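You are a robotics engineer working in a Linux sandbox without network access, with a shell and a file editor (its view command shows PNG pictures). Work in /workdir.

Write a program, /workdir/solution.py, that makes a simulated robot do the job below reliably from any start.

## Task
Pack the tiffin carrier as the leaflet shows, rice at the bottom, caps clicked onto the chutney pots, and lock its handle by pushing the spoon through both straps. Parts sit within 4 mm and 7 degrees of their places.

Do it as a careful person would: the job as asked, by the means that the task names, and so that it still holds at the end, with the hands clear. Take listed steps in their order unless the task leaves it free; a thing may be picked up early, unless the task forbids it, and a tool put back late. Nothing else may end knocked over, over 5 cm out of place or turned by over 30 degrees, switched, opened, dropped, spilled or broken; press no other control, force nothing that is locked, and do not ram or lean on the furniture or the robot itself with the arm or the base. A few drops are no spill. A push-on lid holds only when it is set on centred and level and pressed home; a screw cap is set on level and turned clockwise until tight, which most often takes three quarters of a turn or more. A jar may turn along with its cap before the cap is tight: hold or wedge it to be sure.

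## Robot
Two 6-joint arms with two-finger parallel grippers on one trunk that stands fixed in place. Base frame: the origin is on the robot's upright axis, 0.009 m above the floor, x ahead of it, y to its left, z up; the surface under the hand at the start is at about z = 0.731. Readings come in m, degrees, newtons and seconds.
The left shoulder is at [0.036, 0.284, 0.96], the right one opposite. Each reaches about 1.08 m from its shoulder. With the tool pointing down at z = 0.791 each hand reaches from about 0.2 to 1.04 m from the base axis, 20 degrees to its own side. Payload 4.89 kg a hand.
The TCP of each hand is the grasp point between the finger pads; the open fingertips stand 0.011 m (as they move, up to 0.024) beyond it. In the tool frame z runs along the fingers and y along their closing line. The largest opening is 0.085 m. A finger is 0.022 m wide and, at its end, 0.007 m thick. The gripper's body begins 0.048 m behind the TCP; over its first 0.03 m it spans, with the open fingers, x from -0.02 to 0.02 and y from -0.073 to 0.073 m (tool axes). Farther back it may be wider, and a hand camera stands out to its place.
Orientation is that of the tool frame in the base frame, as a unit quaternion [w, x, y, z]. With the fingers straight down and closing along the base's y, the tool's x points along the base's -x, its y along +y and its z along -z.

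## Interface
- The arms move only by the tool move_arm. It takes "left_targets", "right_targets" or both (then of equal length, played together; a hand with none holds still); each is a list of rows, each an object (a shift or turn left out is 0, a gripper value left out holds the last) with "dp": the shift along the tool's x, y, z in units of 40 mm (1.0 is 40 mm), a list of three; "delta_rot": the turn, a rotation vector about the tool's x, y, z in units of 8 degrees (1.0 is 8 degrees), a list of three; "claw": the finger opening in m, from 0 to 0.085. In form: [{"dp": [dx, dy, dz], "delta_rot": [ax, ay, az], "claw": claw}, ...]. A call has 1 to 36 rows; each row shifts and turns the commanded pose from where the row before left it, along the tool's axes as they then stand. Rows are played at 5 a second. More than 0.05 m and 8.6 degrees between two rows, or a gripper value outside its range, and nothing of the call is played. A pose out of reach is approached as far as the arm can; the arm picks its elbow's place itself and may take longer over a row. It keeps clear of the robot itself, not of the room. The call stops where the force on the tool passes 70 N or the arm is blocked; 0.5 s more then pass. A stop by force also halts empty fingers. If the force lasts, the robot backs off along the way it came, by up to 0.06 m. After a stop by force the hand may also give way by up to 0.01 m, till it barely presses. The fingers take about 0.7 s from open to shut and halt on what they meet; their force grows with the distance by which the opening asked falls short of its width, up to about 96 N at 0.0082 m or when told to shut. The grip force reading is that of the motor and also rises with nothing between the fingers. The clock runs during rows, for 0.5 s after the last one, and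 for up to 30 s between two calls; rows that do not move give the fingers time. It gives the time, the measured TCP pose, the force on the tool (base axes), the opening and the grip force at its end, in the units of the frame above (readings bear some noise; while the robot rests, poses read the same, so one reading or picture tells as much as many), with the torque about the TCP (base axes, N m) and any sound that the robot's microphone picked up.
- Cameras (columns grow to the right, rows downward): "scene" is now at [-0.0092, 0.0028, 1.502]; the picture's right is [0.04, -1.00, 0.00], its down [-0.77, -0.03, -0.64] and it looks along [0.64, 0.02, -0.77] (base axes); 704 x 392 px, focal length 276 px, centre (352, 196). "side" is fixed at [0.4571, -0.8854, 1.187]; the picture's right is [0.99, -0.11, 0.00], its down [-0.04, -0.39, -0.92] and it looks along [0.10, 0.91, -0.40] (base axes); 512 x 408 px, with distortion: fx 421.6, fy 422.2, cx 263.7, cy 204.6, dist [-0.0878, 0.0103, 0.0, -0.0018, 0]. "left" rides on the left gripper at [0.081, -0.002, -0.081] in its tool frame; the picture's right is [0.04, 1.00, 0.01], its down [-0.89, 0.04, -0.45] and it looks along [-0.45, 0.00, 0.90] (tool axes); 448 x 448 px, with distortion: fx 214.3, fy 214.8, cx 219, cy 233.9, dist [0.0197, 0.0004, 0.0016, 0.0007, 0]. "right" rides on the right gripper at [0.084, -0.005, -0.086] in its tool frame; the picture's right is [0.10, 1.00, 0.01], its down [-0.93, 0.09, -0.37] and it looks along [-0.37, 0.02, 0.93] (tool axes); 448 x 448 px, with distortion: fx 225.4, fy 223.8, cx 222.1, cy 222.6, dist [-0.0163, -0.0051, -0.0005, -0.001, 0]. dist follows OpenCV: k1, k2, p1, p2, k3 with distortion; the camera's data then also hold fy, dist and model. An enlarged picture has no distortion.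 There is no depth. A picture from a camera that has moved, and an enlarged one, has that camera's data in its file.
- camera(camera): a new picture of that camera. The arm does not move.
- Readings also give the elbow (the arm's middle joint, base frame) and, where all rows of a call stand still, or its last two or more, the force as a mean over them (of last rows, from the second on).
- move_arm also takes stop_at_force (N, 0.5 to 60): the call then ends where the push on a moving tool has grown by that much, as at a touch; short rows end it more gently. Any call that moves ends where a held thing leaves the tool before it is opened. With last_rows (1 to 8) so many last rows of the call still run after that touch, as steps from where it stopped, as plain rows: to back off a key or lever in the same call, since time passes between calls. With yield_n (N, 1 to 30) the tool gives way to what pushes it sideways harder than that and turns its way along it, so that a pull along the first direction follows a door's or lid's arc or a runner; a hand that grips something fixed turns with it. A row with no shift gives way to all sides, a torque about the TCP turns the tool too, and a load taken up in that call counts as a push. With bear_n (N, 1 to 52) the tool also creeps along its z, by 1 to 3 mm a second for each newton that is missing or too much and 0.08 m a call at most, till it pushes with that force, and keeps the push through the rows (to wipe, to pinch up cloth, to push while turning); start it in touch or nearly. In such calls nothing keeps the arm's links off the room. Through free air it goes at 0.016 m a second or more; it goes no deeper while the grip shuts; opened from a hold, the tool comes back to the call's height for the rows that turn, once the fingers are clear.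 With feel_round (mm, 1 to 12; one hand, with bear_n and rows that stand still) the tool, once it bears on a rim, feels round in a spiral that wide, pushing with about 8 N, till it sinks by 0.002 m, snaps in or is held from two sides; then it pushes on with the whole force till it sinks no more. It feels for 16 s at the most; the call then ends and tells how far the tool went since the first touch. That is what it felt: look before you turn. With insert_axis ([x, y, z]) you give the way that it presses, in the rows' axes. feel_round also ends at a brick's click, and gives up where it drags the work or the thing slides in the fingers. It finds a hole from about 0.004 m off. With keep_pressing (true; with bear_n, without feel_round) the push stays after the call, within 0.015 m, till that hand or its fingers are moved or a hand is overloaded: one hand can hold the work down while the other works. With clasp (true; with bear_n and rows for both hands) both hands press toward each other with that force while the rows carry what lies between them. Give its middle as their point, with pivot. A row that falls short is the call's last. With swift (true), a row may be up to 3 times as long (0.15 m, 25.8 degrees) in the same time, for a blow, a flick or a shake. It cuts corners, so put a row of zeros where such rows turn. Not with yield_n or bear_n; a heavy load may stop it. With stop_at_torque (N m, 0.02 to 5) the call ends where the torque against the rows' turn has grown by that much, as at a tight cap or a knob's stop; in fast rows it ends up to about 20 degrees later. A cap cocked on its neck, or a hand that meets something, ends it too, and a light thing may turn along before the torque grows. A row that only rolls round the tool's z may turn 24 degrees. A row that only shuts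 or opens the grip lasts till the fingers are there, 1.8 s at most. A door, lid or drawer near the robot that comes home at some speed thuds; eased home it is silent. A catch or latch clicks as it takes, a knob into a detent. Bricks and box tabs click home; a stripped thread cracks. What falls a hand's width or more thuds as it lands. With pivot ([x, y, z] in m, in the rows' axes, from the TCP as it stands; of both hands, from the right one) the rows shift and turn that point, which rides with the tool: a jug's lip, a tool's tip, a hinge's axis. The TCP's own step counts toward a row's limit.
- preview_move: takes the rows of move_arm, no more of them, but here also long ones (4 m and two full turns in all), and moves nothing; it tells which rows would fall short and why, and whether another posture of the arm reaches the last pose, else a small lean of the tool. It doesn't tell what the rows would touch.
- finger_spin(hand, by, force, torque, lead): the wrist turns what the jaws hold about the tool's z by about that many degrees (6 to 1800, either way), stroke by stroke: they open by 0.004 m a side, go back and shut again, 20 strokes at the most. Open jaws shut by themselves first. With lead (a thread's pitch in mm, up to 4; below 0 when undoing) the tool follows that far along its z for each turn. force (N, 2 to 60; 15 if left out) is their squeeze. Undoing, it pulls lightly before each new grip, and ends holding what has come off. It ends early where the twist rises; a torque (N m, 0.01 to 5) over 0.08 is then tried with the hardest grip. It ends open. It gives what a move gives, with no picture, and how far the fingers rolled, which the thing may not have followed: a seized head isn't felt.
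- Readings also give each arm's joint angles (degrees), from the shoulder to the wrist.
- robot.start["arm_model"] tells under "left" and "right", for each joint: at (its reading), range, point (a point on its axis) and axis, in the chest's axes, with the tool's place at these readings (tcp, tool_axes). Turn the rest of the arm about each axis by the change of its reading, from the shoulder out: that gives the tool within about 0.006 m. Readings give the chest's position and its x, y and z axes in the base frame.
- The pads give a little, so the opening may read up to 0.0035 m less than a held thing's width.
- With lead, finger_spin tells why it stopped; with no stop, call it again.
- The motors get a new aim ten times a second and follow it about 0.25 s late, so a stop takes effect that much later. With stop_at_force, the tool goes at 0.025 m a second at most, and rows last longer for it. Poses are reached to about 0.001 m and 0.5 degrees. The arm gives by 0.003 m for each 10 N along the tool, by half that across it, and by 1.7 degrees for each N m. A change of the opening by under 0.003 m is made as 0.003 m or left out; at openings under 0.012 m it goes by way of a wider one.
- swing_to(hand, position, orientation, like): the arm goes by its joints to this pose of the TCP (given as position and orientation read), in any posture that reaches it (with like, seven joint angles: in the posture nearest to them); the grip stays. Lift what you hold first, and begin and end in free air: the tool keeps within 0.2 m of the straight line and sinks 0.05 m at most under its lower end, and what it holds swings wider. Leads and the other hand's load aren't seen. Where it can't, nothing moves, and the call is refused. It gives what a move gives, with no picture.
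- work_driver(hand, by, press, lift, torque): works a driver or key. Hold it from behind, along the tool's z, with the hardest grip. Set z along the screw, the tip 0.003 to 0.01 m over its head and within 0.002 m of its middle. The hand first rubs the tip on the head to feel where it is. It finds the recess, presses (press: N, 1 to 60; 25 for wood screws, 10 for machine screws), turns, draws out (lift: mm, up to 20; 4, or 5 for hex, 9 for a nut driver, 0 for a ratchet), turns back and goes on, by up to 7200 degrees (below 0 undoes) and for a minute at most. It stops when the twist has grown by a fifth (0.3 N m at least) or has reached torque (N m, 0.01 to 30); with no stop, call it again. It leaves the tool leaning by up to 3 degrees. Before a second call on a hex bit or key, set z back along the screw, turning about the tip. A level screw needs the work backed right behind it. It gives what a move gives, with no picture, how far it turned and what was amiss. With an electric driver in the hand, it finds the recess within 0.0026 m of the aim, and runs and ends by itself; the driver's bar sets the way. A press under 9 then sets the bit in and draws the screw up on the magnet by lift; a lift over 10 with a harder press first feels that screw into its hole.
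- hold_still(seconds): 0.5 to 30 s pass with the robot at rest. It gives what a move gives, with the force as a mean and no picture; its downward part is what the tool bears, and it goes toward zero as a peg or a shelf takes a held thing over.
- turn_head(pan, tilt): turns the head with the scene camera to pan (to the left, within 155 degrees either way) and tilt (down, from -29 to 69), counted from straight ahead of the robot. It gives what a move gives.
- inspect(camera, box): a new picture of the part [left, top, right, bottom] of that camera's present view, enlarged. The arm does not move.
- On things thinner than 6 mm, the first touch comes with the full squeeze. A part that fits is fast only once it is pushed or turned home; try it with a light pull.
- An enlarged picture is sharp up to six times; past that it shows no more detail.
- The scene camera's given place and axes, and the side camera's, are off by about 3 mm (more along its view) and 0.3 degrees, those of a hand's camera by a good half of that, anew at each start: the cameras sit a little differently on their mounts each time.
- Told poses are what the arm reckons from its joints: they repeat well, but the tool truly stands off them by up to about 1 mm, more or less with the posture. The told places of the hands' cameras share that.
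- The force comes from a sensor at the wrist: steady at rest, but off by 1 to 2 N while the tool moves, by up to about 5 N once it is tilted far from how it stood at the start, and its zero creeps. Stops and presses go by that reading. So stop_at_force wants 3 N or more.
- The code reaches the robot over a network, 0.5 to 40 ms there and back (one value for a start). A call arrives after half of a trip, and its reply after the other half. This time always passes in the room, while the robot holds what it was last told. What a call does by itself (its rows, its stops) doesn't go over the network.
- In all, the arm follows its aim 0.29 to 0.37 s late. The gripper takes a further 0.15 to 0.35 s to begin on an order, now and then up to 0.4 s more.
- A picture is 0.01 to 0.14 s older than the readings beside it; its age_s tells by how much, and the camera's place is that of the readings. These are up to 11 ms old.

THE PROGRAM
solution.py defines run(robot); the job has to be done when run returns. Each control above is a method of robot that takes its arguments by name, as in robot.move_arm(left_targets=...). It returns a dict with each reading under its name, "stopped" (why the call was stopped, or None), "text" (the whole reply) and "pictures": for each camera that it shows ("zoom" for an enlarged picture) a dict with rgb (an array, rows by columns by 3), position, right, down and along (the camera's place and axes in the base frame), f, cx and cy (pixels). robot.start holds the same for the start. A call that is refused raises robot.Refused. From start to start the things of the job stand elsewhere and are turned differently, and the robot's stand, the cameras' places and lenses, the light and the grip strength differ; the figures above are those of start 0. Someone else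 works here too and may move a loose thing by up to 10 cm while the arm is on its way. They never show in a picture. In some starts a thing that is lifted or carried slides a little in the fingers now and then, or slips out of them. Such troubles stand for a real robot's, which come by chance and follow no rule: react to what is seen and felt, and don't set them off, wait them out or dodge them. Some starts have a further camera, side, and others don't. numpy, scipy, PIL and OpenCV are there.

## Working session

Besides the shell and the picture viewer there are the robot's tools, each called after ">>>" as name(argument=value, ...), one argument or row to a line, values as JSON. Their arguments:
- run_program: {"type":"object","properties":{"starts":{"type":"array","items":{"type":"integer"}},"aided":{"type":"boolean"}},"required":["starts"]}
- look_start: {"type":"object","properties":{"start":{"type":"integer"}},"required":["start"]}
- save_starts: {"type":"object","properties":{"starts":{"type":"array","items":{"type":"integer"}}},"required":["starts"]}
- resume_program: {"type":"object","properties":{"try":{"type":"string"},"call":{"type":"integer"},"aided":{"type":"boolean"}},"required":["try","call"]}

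Start 0 reads:
time_s: 0.0
left_position: [0.5227, 0.204, 1.0615]
left_orientation: [0.0, -0.001, 1.0, 0.0]
left_force: [0.0, 0.0, 0.0]
left_torque: [0.0, 0.0, 0.0]
left_gripper_width: 0.0853
left_grip_force: 0.0
left_joint angles: [9.8, 1.3, 0.0, 100.7, 102.0, 90.0, 9.9]
left_elbow: [0.0681, 0.412, 1.385]
right_position: [0.5833, -0.3307, 1.0958]
right_orientation: [0.0, 0.0, 1.0, 0.0]
right_force: [0.0, 0.0, 0.0]
right_torque: [0.0, 0.0, 0.0]
right_gripper_width: 0.0853
right_grip_force: 0.2
right_joint angles: [-5.0, 3.3, 0.0, 93.5, 96.8, 90.0, -5.0]
right_elbow: [0.0849, -0.4148, 1.384]
chest position: [0.0002, 0.0, 0.9599]
chest axes: [[1.0, 0.0004, 0.0], [-0.0004, 1.0, 0.0], [0.0, 0.0, 1.0]]
head pan, tilt: [2.1, 50.1]
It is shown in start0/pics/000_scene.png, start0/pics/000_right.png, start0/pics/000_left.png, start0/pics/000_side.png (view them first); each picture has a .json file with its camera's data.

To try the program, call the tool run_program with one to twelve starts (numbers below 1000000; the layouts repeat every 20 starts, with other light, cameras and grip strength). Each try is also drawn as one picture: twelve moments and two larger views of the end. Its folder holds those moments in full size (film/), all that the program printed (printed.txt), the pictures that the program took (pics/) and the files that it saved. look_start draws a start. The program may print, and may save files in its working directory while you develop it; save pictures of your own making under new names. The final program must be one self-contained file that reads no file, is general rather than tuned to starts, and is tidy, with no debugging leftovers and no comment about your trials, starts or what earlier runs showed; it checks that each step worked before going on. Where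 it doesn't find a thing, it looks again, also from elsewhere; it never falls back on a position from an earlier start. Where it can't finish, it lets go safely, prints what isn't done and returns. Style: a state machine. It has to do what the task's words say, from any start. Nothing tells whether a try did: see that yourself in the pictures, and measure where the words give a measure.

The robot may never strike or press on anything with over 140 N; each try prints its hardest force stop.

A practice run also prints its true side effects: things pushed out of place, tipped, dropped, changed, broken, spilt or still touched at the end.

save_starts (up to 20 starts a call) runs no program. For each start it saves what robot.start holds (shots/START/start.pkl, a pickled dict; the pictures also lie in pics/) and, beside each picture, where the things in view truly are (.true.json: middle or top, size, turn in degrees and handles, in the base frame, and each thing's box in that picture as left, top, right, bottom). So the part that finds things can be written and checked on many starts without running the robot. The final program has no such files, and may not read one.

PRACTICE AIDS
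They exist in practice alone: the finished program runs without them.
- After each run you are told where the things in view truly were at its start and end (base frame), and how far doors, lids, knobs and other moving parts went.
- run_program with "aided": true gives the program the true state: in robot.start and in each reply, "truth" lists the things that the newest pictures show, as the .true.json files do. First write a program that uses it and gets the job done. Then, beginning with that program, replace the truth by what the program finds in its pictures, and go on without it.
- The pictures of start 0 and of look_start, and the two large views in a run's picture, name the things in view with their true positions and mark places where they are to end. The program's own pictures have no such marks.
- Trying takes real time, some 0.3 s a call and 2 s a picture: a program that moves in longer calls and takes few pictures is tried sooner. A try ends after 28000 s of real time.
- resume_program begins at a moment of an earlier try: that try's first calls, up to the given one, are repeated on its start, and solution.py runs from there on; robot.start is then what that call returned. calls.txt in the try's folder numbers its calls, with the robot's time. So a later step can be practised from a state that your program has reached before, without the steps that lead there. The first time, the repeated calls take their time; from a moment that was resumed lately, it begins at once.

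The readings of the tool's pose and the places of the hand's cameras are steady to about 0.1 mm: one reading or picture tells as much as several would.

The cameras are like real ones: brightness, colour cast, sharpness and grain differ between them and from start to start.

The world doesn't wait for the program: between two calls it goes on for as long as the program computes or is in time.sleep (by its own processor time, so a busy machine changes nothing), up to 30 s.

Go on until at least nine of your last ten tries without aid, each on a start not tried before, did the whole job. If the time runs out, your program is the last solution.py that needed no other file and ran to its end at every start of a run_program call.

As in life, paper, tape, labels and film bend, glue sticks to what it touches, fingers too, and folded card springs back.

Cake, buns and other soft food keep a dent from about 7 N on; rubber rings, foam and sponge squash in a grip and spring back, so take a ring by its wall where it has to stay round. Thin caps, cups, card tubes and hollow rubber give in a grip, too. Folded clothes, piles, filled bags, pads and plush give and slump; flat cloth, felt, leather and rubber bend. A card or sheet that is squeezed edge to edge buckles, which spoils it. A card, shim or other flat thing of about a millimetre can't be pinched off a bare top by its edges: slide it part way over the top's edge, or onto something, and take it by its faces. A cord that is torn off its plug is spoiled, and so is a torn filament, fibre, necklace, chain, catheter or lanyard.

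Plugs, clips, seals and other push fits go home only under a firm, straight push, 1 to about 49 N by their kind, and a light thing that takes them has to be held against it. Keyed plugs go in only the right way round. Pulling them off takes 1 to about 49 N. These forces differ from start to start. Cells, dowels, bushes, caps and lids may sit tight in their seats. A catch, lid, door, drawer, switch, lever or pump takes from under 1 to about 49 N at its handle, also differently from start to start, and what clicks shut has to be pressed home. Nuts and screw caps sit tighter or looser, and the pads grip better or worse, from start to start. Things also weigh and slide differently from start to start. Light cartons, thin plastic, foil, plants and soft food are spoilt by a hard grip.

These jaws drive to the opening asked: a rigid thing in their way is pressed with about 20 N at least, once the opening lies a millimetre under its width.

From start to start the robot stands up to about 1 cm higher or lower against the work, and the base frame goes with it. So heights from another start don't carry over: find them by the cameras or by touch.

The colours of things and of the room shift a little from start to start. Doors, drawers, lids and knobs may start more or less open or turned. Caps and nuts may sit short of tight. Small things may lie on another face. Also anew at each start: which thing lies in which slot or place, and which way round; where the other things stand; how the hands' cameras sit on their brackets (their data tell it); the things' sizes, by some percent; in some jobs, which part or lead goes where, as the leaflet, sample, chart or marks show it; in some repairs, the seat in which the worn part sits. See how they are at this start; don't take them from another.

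```bash
cd /workdir; ls -laR . | head -50; cat start0/pics/*.json; nproc; free -g; python3 -c "import cv2, scipy, numpy; print(cv2.__version__, scipy.__version__, numpy.__version__)"
```

```text
.:
total 16
drwxr-xr-x  4 agent agent 4096 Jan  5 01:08 .
drwxr-xr-x 22 root  root  4096 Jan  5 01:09 ..
drwxr-xr-x  2 agent agent 4096 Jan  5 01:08 pics
drwxr-xr-x  3 agent agent 4096 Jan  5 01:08 start0

./pics:
total 8
drwxr-xr-x 2 agent agent 4096 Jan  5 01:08 .
drwxr-xr-x 4 agent agent 4096 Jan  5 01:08 ..

./start0:
total 12
drwxr-xr-x 3 agent agent 4096 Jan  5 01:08 .
drwxr-xr-x 4 agent agent 4096 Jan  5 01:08 ..
drwxr-xr-x 2 agent agent 4096 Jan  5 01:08 pics

./start0/pics:
total 1280
drwxr-xr-x 2 agent agent   4096 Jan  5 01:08 .
drwxr-xr-x 3 agent agent   4096 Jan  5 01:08 ..
-rw-r--r-- 1 agent agent    275 Jan  1  1970 000_left.json
-rw-r--r-- 1 agent agent 286248 Jan  1  1970 000_left.png
-rw-r--r-- 1 agent agent    279 Jan  1  1970 000_right.json
-rw-r--r-- 1 agent agent 311645 Jan  1  1970 000_right.png
-rw-r--r-- 1 agent agent    198 Jan  1  1970 000_scene.json
-rw-r--r-- 1 agent agent 356973 Jan  1  1970 000_scene.png
-rw-r--r-- 1 agent agent    273 Jan  1  1970 000_side.json
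-rw-r--r-- 1 agent agent 320729 Jan  1  1970 000_side.png
{"position": [0.4406, 0.2016, 1.1435], "right": [-0.0378, 0.9992, -0.0142], "down": [0.8945, 0.0401, 0.4453], "along": [0.4454, 0.004, -0.8953], "f": 214.3, "cx": 219.0, "cy": 233.9, "fy": 214.8, "dist": [0.0197, 0.0004, 0.0016, 0.0007, 0], "model": "radial", "age_s": 0.101}{"position": [0.4999, -0.3345, 1.1824], "right": [-0.0965, 0.9953, -0.0107], "down": [0.9255, 0.0937, 0.3667], "along": [0.366, 0.0255, -0.9302], "f": 225.4, "cx": 222.1, "cy": 222.6, "fy": 223.8, "dist": [-0.0163, -0.0051, -0.0005, -0.001, 0], "model": "radial", "age_s": 0.118}{"position": [-0.0092, 0.0028, 1.502], "right": [0.0371, -0.9993, 0.0], "down": [-0.7666, -0.0284, -0.6416], "along": [0.6411, 0.0238, -0.7671], "f": 276.4, "cx": 352.0, "cy": 196.0, "age_s": 0.115}{"position": [0.4571, -0.8854, 1.187], "right": [0.9944, -0.1058, 0.0], "down": [-0.042, -0.3945, -0.9179], "along": [0.0971, 0.9128, -0.3967], "f": 421.6, "cx": 263.7, "cy": 204.6, "fy": 422.2, "dist": [-0.0878, 0.0103, 0.0, -0.0018, 0], "model": "radial", "age_s": 0.104}2
               total        used        free      shared  buff/cache   available
Mem:               3           0           3           0           0           3
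Swap:              0           0           0
4.12.0 1.16.1 2.3.5
```

View /workdir/start0/pics/000_scene.png

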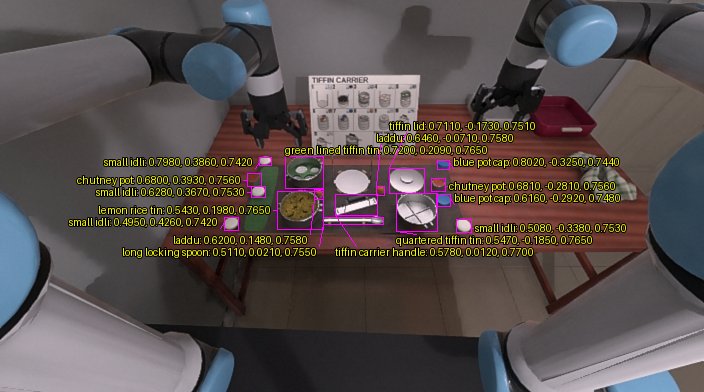

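View /workdir/start0/pics/000_right.png

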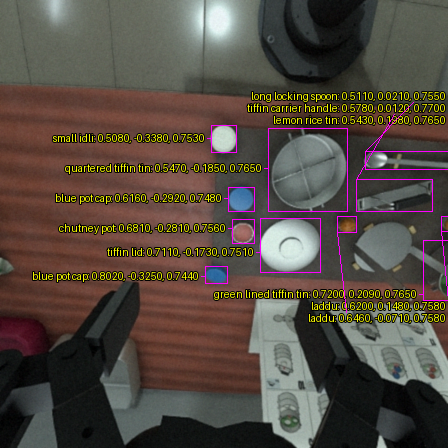

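View /workdir/start0/pics/000_left.png

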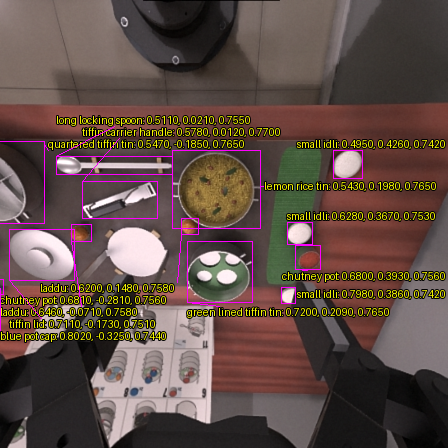

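View /workdir/start0/pics/000_side.png

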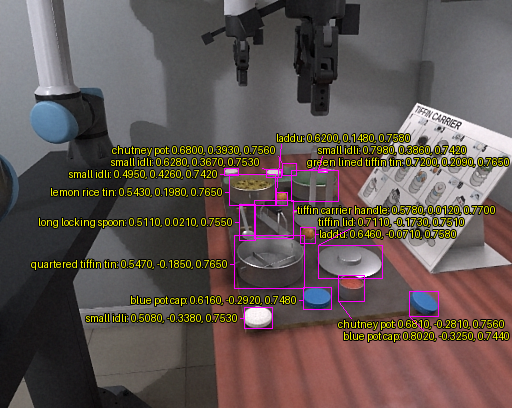

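>>> save_starts(
  starts=[0,1,2,3,4,5,6,7,8,9],
)

```text
shots/0: start.pkl, pics/000_scene.true.json, pics/000_right.true.json, pics/000_left.true.json, pics/000_side.true.json
shots/1: start.pkl, pics/000_scene.true.json, pics/000_right.true.json, pics/000_left.true.json, pics/000_side.true.json
shots/2: start.pkl, pics/000_scene.true.json, pics/000_right.true.json, pics/000_left.true.json, pics/000_side.true.json
shots/3: start.pkl, pics/000_scene.true.json, pics/000_right.true.json, pics/000_left.true.json, pics/000_side.true.json
shots/4: start.pkl, pics/000_scene.true.json, pics/000_right.true.json, pics/000_left.true.json, pics/000_side.true.json
shots/5: start.pkl, pics/000_scene.true.json, pics/000_right.true.json, pics/000_left.true.json, pics/000_side.true.json
shots/6: start.pkl, pics/000_scene.true.json, pics/000_right.true.json, pics/000_left.true.json, pics/000_side.true.json
shots/7: start.pkl, pics/000_scene.true.json, pics/000_right.true.json, pics/000_left.true.json, pics/000_side.true.json
shots/8: start.pkl, pics/000_scene.true.json, pics/000_right.true.json, pics/000_left.true.json, pics/000_side.true.json
shots/9: start.pkl, pics/000_scene.true.json, pics/000_right.true.json, pics/000_left.true.json, pics/000_side.true.json
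```

```bash
cd /workdir; cat > solution.py <<'EOF'
def run(robot):
    s = robot.start
    print({k:v for k,v in s.items() if k not in ('pictures',)})
    r = robot.inspect(camera="scene", box=[300,70,430,160])
    print(r['text'])
    print({k:(v if k!='rgb' else v.shape) for k,v in r['pictures']['zoom'].items()})
    r = robot.inspect(camera="scene", box=[305,75,370,120])
    r = robot.inspect(camera="scene", box=[360,75,425,120])
    r = robot.inspect(camera="scene", box=[305,105,370,160])
    r = robot.inspect(camera="scene", box=[360,105,425,160])
    r = robot.inspect(camera="scene", box=[270,140,390,235])
    r = robot.inspect(camera="scene", box=[360,140,480,235])
    r = robot.inspect(camera="scene", box=[210,140,330,235])
    r = robot.inspect(camera="left", box=[40,140,190,290])
    r = robot.inspect(camera="left", box=[160,140,330,310])
    r = robot.inspect(camera="right", box=[200,120,370,290])
    r = robot.inspect(camera="side", box=[220,150,350,280])
    r = robot.inspect(camera="side", box=[230,220,450,340])
EOF
```

```text
(no output)
```

>>> run_program(
  starts=[0],
  aided=true,
)

```text
start 0: the program ran to its end; ended at 0 s after 13 calls; force stops 0; side effects: none; picture: runs/002_start0/film.png
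truly, at the start (base frame, m): lemon rice tin middle [0.543, 0.198, 0.765], turned 90.0 degrees; quartered tiffin tin middle [0.547, -0.185, 0.765], turned 28.0 degrees; green lined tiffin tin middle [0.72, 0.209, 0.765], turned 128.0 degrees; small idli middle [0.508, -0.338, 0.753], turned -135.0 degrees; small idli middle [0.495, 0.426, 0.742], turned -145.0 degrees; small idli middle [0.628, 0.367, 0.753], turned -174.0 degrees; small idli middle [0.798, 0.386, 0.742], turned 47.0 degrees; chutney pot middle [0.68, 0.393, 0.756], turned 78.0 degrees; laddu middle [0.62, 0.148, 0.758], turned 24.0 degrees; chutney pot middle [0.681, -0.281, 0.756], turned -163.0 degrees; laddu middle [0.646, -0.071, 0.758], turned -7.0 degrees; tiffin lid middle [0.711, -0.173, 0.751], turned -32.0 degrees; tiffin carrier handle middle [0.578, 0.012, 0.77], turned -68.0 degrees; long locking spoon middle [0.511, 0.021, 0.755], turned -88.0 degrees; blue pot cap middle [0.616, -0.292, 0.748], turned 21.0 degrees; blue pot cap middle [0.802, -0.325, 0.744], turned -16.0 degrees
truly, at the end (base frame, m): lemon rice tin middle [0.543, 0.198, 0.765], turned 90.0 degrees; quartered tiffin tin middle [0.547, -0.185, 0.765], turned 28.0 degrees; green lined tiffin tin middle [0.72, 0.209, 0.765], turned 128.0 degrees; small idli middle [0.508, -0.338, 0.753], turned -135.0 degrees; small idli middle [0.495, 0.426, 0.742], turned -145.0 degrees; small idli middle [0.628, 0.367, 0.753], turned -174.0 degrees; small idli middle [0.798, 0.386, 0.742], turned 47.0 degrees; chutney pot middle [0.68, 0.393, 0.756], turned 78.0 degrees; laddu middle [0.62, 0.148, 0.758], turned 24.0 degrees; chutney pot middle [0.681, -0.281, 0.756], turned -163.0 degrees; laddu middle [0.646, -0.071,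 0.758], turned -7.0 degrees; tiffin lid middle [0.711, -0.173, 0.751], turned -32.0 degrees; tiffin carrier handle middle [0.578, 0.012, 0.77], turned -68.0 degrees; long locking spoon middle [0.511, 0.021, 0.755], turned -88.0 degrees; blue pot cap middle [0.616, -0.292, 0.748], turned 21.0 degrees; blue pot cap middle [0.802, -0.325, 0.744], turned -16.0 degrees
.774]}, {'name': 'tiffin lid', 'centre': [0.711, -0.173, 0.751], 'size': [0.127, 0.127, 0.018], 'yaw': -32.0, 'tilt': 0, 'foot_top_z': [0.742, 0.76]}, {'name': 'tiffin carrier handle', 'centre': [0.578, 0.012, 0.77], 'size': [0.147, 0.027, 0.055], 'yaw': -68.0, 'tilt': 0, 'foot_top_z': [0.742, 0.797]}, {'name': 'long locking spoon', 'centre': [0.511, 0.021, 0.755], 'size': [0.198, 0.029, 0.006], 'yaw': -88.0, 'tilt': 0, 'foot_top_z': [0.752, 0.758]}, {'name': 'blue pot cap', 'centre': [0.616, -0.292, 0.748], 'size': [0.049, 0.049, 0.011], 'yaw': 21.0, 'tilt': 0, 'foot_top_z': [0.742, 0.753]}, {'name': 'blue pot cap', 'centre': [0.802, -0.325, 0.744], 'size': [0.049, 0.049, 0.011], 'yaw': -16.0, 'tilt': 20, 'foot_top_z': [0.729, 0.759]}], 'arm_model': {'left': {'at': [9.83, 1.25, 0.0, 100.73, 102.01, 89.98, 9.89], 'range': [[-170.0, 170.0], [-95.0, 112.0], [0.0, 0.0], [2.0, 164.0], [-66.0, 273.0], [-170.0, 170.0], [-175.0, 175.0]], 'point': [[0.06, 0.42, 0.0], [0.0365, 0.284, 0.0], [0.0365, 0.284, 0.0], [0.068, 0.4115, 0.4249], [0.4458, 0.3461, 0.3435], [0.4241, 0.2209, 0.3435], [0.5227, 0.2038, 0.2436]], 'axis': [[0.0, 0.0, -1.0], [0.1706, 0.9853, 0.0], [0.0, 0.0, 0.0], [0.1706, 0.9853, 0.0], [-0.1706, -0.9853, 0.0], [0.9853, -0.1706, 0.0005], [-0.0004, 0.0004, 1.0]], 'slides': [False, False, False, False, False, False, False], 'tcp': [0.5228, 0.2038, 0.1015], 'tool_axes': [[-1.0, -0.0011, -0.0004], [-0.0011,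 1.0, -0.0004], [0.0004, -0.0004, -1.0]]}, 'right': {'at': [-4.99, 3.27, 0.0, 93.55, 96.83, 89.97, -5.0], 'range': [[-170.0, 170.0], [-95.0, 112.0], [0.0, 0.0], [2.0, 164.0], [-66.0, 273.0], [-170.0, 170.0], [-175.0, 175.0]], 'point': [[0.06, -0.42, 0.0], [0.072, -0.2825, 0.0], [0.072, -0.2825, 0.0], [0.0847, -0.4151, 0.4243], [0.4725, -0.449, 0.3778], [0.4835, -0.3225, 0.3778], [0.5832, -0.3311, 0.2778]], 'axis': [[0.0, 0.0, 1.0], [0.0869, 0.9962, 0.0], [0.0, 0.0, 0.0], [0.0869, 0.9962, 0.0], [-0.0869, -0.9962, 0.0], [-0.9962, 0.0869, -0.0003], [0.0003, 0.0005, -1.0]], 'slides': [False, False, False, False, False, False, False], 'tcp': [0.5832, -0.331, 0.1358], 'tool_axes': [[-1.0, -0.0002, -0.0003], [-0.0002, 1.0, 0.0005], [0.0003, 0.0005, -1.0]]}}}
4.36 times; it has an f, cx and cy of its own
{'position': array([-0.0092,  0.0028,  1.502 ]), 'right': array([ 0.0368, -0.9993,  0.    ]), 'down': array([-0.7666, -0.0283, -0.6415]), 'along': array([ 0.6411,  0.0236, -0.7671]), 'f': 1204.1, 'cx': 295.4, 'cy': 548.8, 'age_s': 0.112, 'rgb': (392, 704, 3)}
```

```bash
cd /workdir; ls -R runs/002_start0; cat runs/002_start0/printed.txt; echo; cat shots/0/pics/000_scene.true.json
```

```text
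runs/002_start0:
calls.txt
film
film.png
pics
printed.txt
solution.py

runs/002_start0/film:
00_0s.png
01_0s.png
02_0s.png
03_0s.png
04_0s.png
05_0s.png
06_0s.png
07_0s.png
08_0s.png
09_0s.png
10_0s.png
11_0s.png

runs/002_start0/pics:
000_left.json
000_left.png
000_right.json
000_right.png
000_scene.json
000_scene.png
000_side.json
000_side.png
001_zoom.json
001_zoom.png
002_zoom.json
002_zoom.png
003_zoom.json
003_zoom.png
004_zoom.json
004_zoom.png
005_zoom.json
005_zoom.png
006_zoom.json
006_zoom.png
007_zoom.json
007_zoom.png
008_zoom.json
008_zoom.png
009_zoom.json
009_zoom.png
010_zoom.json
010_zoom.png
011_zoom.json
011_zoom.png
012_zoom.json
012_zoom.png
013_zoom.json
013_zoom.png
{'stopped': None, 'text': 'time_s: 0.0\nleft_position: [0.5227, 0.204, 1.0615]\nleft_orientation: [0.0, -0.001, 1.0, 0.0]\nleft_force: [0.0, 0.0, 0.0]\nleft_torque: [0.0, 0.0, 0.0]\nleft_gripper_width: 0.0853\nleft_grip_force: 0.0\nleft_joint angles: [9.8, 1.3, 0.0, 100.7, 102.0, 90.0, 9.9]\nleft_elbow: [0.0681, 0.412, 1.385]\nright_position: [0.5833, -0.3307, 1.0958]\nright_orientation: [0.0, 0.0, 1.0, 0.0]\nright_force: [0.0, 0.0, 0.0]\nright_torque: [0.0, 0.0, 0.0]\nright_gripper_width: 0.0853\nright_grip_force: 0.2\nright_joint angles: [-5.0, 3.3, 0.0, 93.5, 96.8, 90.0, -5.0]\nright_elbow: [0.0849, -0.4148, 1.384]\nchest position: [0.0002, 0.0, 0.9599]\nchest axes: [[1.0, 0.0004, 0.0], [-0.0004, 1.0, 0.0], [0.0, 0.0, 1.0]]\nhead pan, tilt: [2.1, 50.1]', 'time_s': 0.0, 'left_position': [0.5227, 0.204, 1.0615], 'left_orientation': [0.0, -0.001, 1.0, 0.0], 'left_force': [0.0, 0.0, 0.0], 'left_torque': [0.0, 0.0, 0.0], 'left_gripper_width': 0.0853, 'left_grip_force': 0.0, 'left_joint angles': [9.8, 1.3, 0.0, 100.7, 102.0, 90.0, 9.9], 'left_elbow': [0.0681, 0.412, 1.385], 'right_position':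 [0.5833, -0.3307, 1.0958], 'right_orientation': [0.0, 0.0, 1.0, 0.0], 'right_force': [0.0, 0.0, 0.0], 'right_torque': [0.0, 0.0, 0.0], 'right_gripper_width': 0.0853, 'right_grip_force': 0.2, 'right_joint angles': [-5.0, 3.3, 0.0, 93.5, 96.8, 90.0, -5.0], 'right_elbow': [0.0849, -0.4148, 1.384], 'chest position': [0.0002, 0.0, 0.9599], 'chest axes': [[1.0, 0.0004, 0.0], [-0.0004, 1.0, 0.0], [0.0, 0.0, 1.0]], 'head pan, tilt': [2.1, 50.1], 'truth': [{'name': 'lemon rice tin', 'centre': [0.543, 0.198, 0.765], 'size': [0.148, 0.127, 0.047], 'yaw': 90.0, 'tilt': 0, 'foot_top_z': [0.742, 0.789]}, {'name': 'quartered tiffin tin', 'centre': [0.547, -0.185, 0.765], 'size': [0.148, 0.127, 0.047], 'yaw': 28.0, 'tilt': 0, 'foot_top_z': [0.742, 0.789]}, {'name': 'green lined tiffin tin', 'centre': [0.72, 0.209, 0.765], 'size': [0.148, 0.127, 0.047], 'yaw': 128.0, 'tilt': 0, 'foot_top_z': [0.742, 0.789]}, {'name': 'small idli', 'centre': [0.508, -0.338, 0.753], 'size': [0.046, 0.046, 0.021], 'yaw': -135.0, 'tilt': 0, 'foot_top_z': [0.742, 0.764]}, {'name': 'small idli', 'centre': [0.495, 0.426, 0.742], 'size': [0.046, 0.046, 0.021], 'yaw': -145.0, 'tilt': 0, 'foot_top_z': [0.731, 0.752]}, {'name': 'small idli', 'centre': [0.628, 0.367, 0.753], 'size': [0.046, 0.046, 0.021], 'yaw': -174.0, 'tilt': 0, 'foot_top_z': [0.742, 0.764]}, {'name': 'small idli', 'centre': [0.798, 0.386, 0.742], 'size': [0.046, 0.046, 0.021], 'yaw': 47.0, 'tilt': 0, 'foot_top_z': [0.731, 0.752]}, {'name': 'chutney pot', 'centre': [0.68, 0.393, 0.756], 'size': [0.043, 0.043, 0.027], 'yaw': 78.0, 'tilt': 0, 'foot_top_z': [0.742, 0.769]}, {'name': 'laddu', 'centre': [0.62, 0.148, 0.758], 'size': [0.032, 0.032, 0.032], 'yaw': 24.0, 'tilt': 0, 'foot_top_z': [0.742, 0.774]}, {'name': 'chutney pot', 'centre': [0.681,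 -0.281, 0.756], 'size': [0.043, 0.043, 0.027], 'yaw': -163.0, 'tilt': 0, 'foot_top_z': [0.742, 0.769]}, {'name': 'laddu', 'centre': [0.646, -0.071, 0.758], 'size': [0.032, 0.032, 0.032], 'yaw': -7.0, 'tilt': 0, 'foot_top_z': [0.742, 0.774]}, {'name': 'tiffin lid', 'centre': [0.711, -0.173, 0.751], 'size': [0.127, 0.127, 0.018], 'yaw': -32.0, 'tilt': 0, 'foot_top_z': [0.742, 0.76]}, {'name': 'tiffin carrier handle', 'centre': [0.578, 0.012, 0.77], 'size': [0.147, 0.027, 0.055], 'yaw': -68.0, 'tilt': 0, 'foot_top_z': [0.742, 0.797]}, {'name': 'long locking spoon', 'centre': [0.511, 0.021, 0.755], 'size': [0.198, 0.029, 0.006], 'yaw': -88.0, 'tilt': 0, 'foot_top_z': [0.752, 0.758]}, {'name': 'blue pot cap', 'centre': [0.616, -0.292, 0.748], 'size': [0.049, 0.049, 0.011], 'yaw': 21.0, 'tilt': 0, 'foot_top_z': [0.742, 0.753]}, {'name': 'blue pot cap', 'centre': [0.802, -0.325, 0.744], 'size': [0.049, 0.049, 0.011], 'yaw': -16.0, 'tilt': 20, 'foot_top_z': [0.729, 0.759]}], 'arm_model': {'left': {'at': [9.83, 1.25, 0.0, 100.73, 102.01, 89.98, 9.89], 'range': [[-170.0, 170.0], [-95.0, 112.0], [0.0, 0.0], [2.0, 164.0], [-66.0, 273.0], [-170.0, 170.0], [-175.0, 175.0]], 'point': [[0.06, 0.42, 0.0], [0.0365, 0.284, 0.0], [0.0365, 0.284, 0.0], [0.068, 0.4115, 0.4249], [0.4458, 0.3461, 0.3435], [0.4241, 0.2209, 0.3435], [0.5227, 0.2038, 0.2436]], 'axis': [[0.0, 0.0, -1.0], [0.1706, 0.9853, 0.0], [0.0, 0.0, 0.0], [0.1706, 0.9853, 0.0], [-0.1706, -0.9853, 0.0], [0.9853, -0.1706, 0.0005], [-0.0004, 0.0004, 1.0]], 'slides': [False, False, False, False, False, False, False], 'tcp': [0.5228, 0.2038, 0.1015], 'tool_axes': [[-1.0, -0.0011, -0.0004], [-0.0011, 1.0, -0.0004], [0.0004, -0.0004, -1.0]]}, 'right': {'at': [-4.99, 3.27, 0.0, 93.55, 96.83, 89.97, -5.0], 'range': [[-170.0, 170.0], [-95.0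, 112.0], [0.0, 0.0], [2.0, 164.0], [-66.0, 273.0], [-170.0, 170.0], [-175.0, 175.0]], 'point': [[0.06, -0.42, 0.0], [0.072, -0.2825, 0.0], [0.072, -0.2825, 0.0], [0.0847, -0.4151, 0.4243], [0.4725, -0.449, 0.3778], [0.4835, -0.3225, 0.3778], [0.5832, -0.3311, 0.2778]], 'axis': [[0.0, 0.0, 1.0], [0.0869, 0.9962, 0.0], [0.0, 0.0, 0.0], [0.0869, 0.9962, 0.0], [-0.0869, -0.9962, 0.0], [-0.9962, 0.0869, -0.0003], [0.0003, 0.0005, -1.0]], 'slides': [False, False, False, False, False, False, False], 'tcp': [0.5832, -0.331, 0.1358], 'tool_axes': [[-1.0, -0.0002, -0.0003], [-0.0002, 1.0, 0.0005], [0.0003, 0.0005, -1.0]]}}}
4.36 times; it has an f, cx and cy of its own
{'position': array([-0.0092,  0.0028,  1.502 ]), 'right': array([ 0.0368, -0.9993,  0.    ]), 'down': array([-0.7666, -0.0283, -0.6415]), 'along': array([ 0.6411,  0.0236, -0.7671]), 'f': 1204.1, 'cx': 295.4, 'cy': 548.8, 'age_s': 0.112, 'rgb': (392, 704, 3)}

{"time_s": 0.0, "things": [{"name": "lemon rice tin", "centre": [0.543, 0.198, 0.765], "size": [0.148, 0.127, 0.047], "yaw": 90.0, "tilt": 0, "foot_top_z": [0.742, 0.789], "box": [277, 191, 323, 229]}, {"name": "quartered tiffin tin", "centre": [0.547, -0.185, 0.765], "size": [0.148, 0.127, 0.047], "yaw": 28.0, "tilt": 0, "foot_top_z": [0.742, 0.789], "box": [396, 193, 437, 231]}, {"name": "green lined tiffin tin", "centre": [0.72, 0.209, 0.765], "size": [0.148, 0.127, 0.047], "yaw": 128.0, "tilt": 0, "foot_top_z": [0.742, 0.789], "box": [285, 156, 323, 188]}, {"name": "small idli", "centre": [0.508, -0.338, 0.753], "size": [0.046, 0.046, 0.021], "yaw": -135.0, "tilt": 0, "foot_top_z": [0.742, 0.764], "box": [456, 219, 471, 232]}, {"name": "small idli", "centre": [0.495, 0.426, 0.742], "size": [0.046, 0.046, 0.021], "yaw": -145.0, "tilt": 0, "foot_top_z": [0.731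, 0.752], "box": [224, 217, 238, 230]}, {"name": "small idli", "centre": [0.628, 0.367, 0.753], "size": [0.046, 0.046, 0.021], "yaw": -174.0, "tilt": 0, "foot_top_z": [0.742, 0.764], "box": [251, 186, 265, 197]}, {"name": "small idli", "centre": [0.798, 0.386, 0.742], "size": [0.046, 0.046, 0.021], "yaw": 47.0, "tilt": 0, "foot_top_z": [0.731, 0.752], "box": [259, 157, 271, 165]}, {"name": "chutney pot", "centre": [0.68, 0.393, 0.756], "size": [0.043, 0.043, 0.027], "yaw": 78.0, "tilt": 0, "foot_top_z": [0.742, 0.769], "box": [247, 173, 261, 186]}, {"name": "laddu", "centre": [0.62, 0.148, 0.758], "size": [0.032, 0.032, 0.032], "yaw": 24.0, "tilt": 0, "foot_top_z": [0.742, 0.774], "box": [314, 189, 323, 199]}, {"name": "chutney pot", "centre": [0.681, -0.281, 0.756], "size": [0.043, 0.043, 0.027], "yaw": -163.0, "tilt": 0, "foot_top_z": [0.742, 0.769], "box": [431, 178, 445, 191]}, {"name": "laddu", "centre": [0.646, -0.071, 0.758], "size": [0.032, 0.032, 0.032], "yaw": -7.0, "tilt": 0, "foot_top_z": [0.742, 0.774], "box": [376, 186, 384, 195]}, {"name": "tiffin lid", "centre": [0.711, -0.173, 0.751], "size": [0.127, 0.127, 0.018], "yaw": -32.0, "tilt": 0, "foot_top_z": [0.742, 0.76], "box": [389, 168, 424, 193]}, {"name": "tiffin carrier handle", "centre": [0.578, 0.012, 0.77], "size": [0.147, 0.027, 0.055], "yaw": -68.0, "tilt": 0, "foot_top_z": [0.742, 0.797], "box": [335, 194, 377, 215]}, {"name": "long locking spoon", "centre": [0.511, 0.021, 0.755], "size": [0.198, 0.029, 0.006], "yaw": -88.0, "tilt": 0, "foot_top_z": [0.752, 0.758], "box": [323, 217, 383, 224]}, {"name": "blue pot cap", "centre": [0.616, -0.292, 0.748], "size": [0.049, 0.049, 0.011], "yaw": 21.0, "tilt": 0, "foot_top_z": [0.742, 0.753], "box": [436, 194, 450, 206]}, {"name": "blue pot cap", "centre":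 [0.802, -0.325, 0.744], "size": [0.049, 0.049, 0.011], "yaw": -16.0, "tilt": 20, "foot_top_z": [0.729, 0.759], "box": [437, 160, 449, 169]}]}
```

View /workdir/runs/002_start0/pics/001_zoom.png

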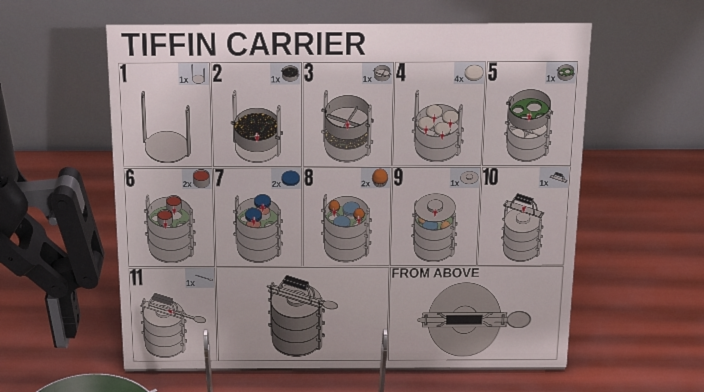

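View /workdir/runs/002_start0/pics/002_zoom.png

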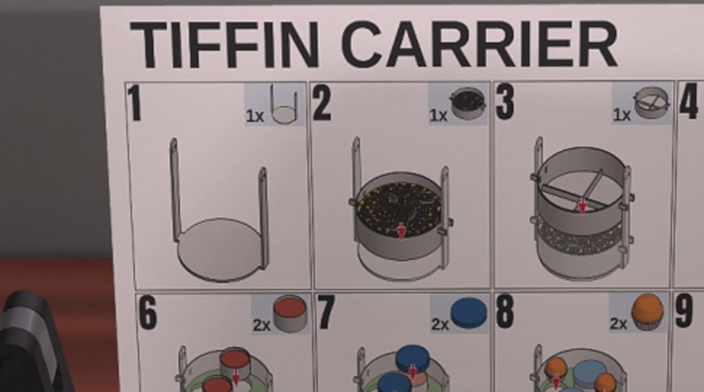

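View /workdir/runs/002_start0/pics/006_zoom.png

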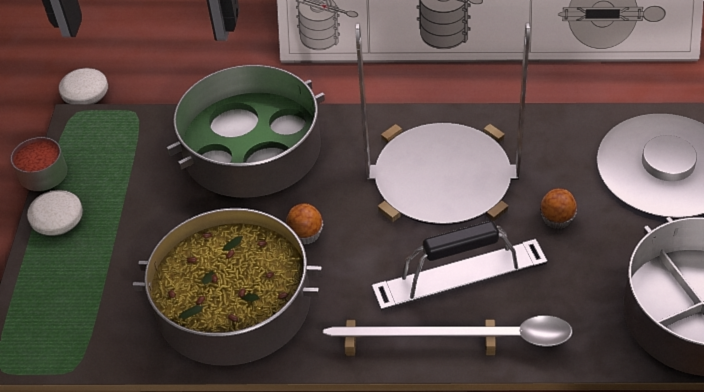

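View /workdir/runs/002_start0/pics/009_zoom.png

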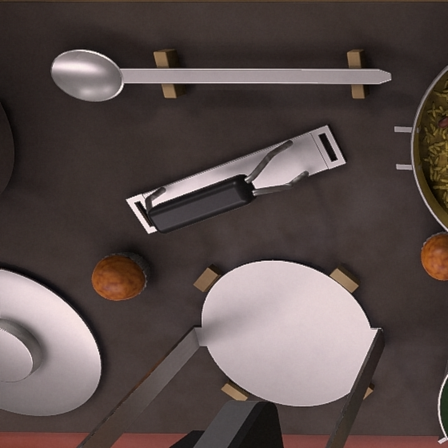

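View /workdir/runs/002_start0/film.png

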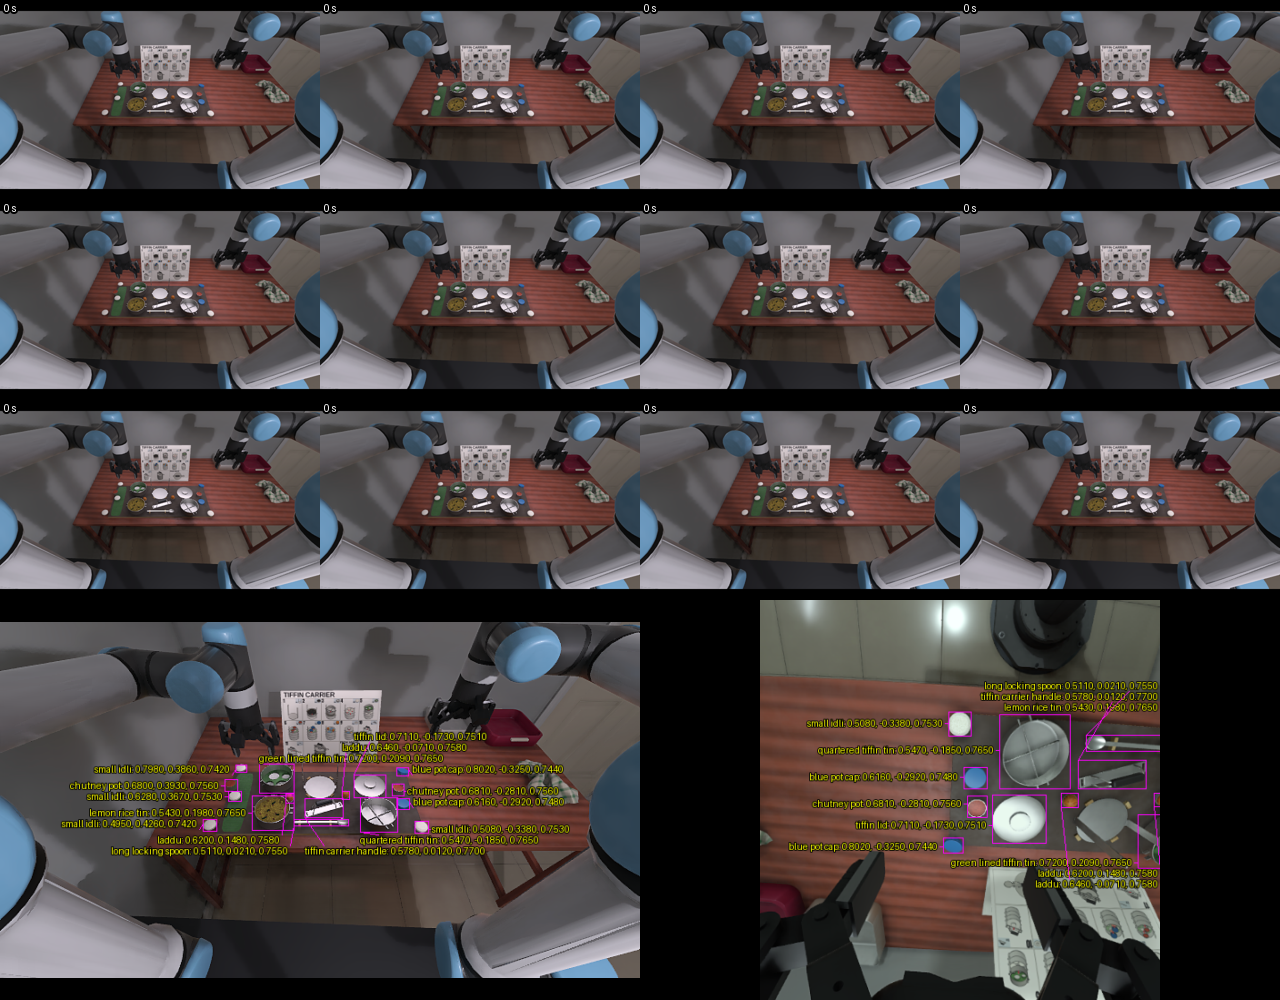

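```bash
cd /workdir; mkdir -p tmp tools; cat > tools/mont.py <<'EOF'
import sys
from PIL import Image
out=sys.argv[1]; cols=int(sys.argv[2]); fs=sys.argv[3:]
ims=[Image.open(f).convert('RGB') for f in fs]
w=max(i.width for i in ims); h=max(i.height for i in ims)
rows=(len(ims)+cols-1)//cols
M=Image.new('RGB',(w*cols,h*rows))
for k,i in enumerate(ims): M.paste(i,((k%cols)*w,(k//cols)*h))
M.save(out)
EOF
P=runs/002_start0/pics; python3 tools/mont.py tmp/a.png 2 $P/003_zoom.png $P/004_zoom.png $P/005_zoom.png $P/007_zoom.png;  python3 tools/mont.py tmp/b.png 2 $P/01[0-3]_zoom.png; python3 tools/mont.py tmp/c.png 2 shots/[1-8]/pics/000_scene.png
```

```text
(no output)
```

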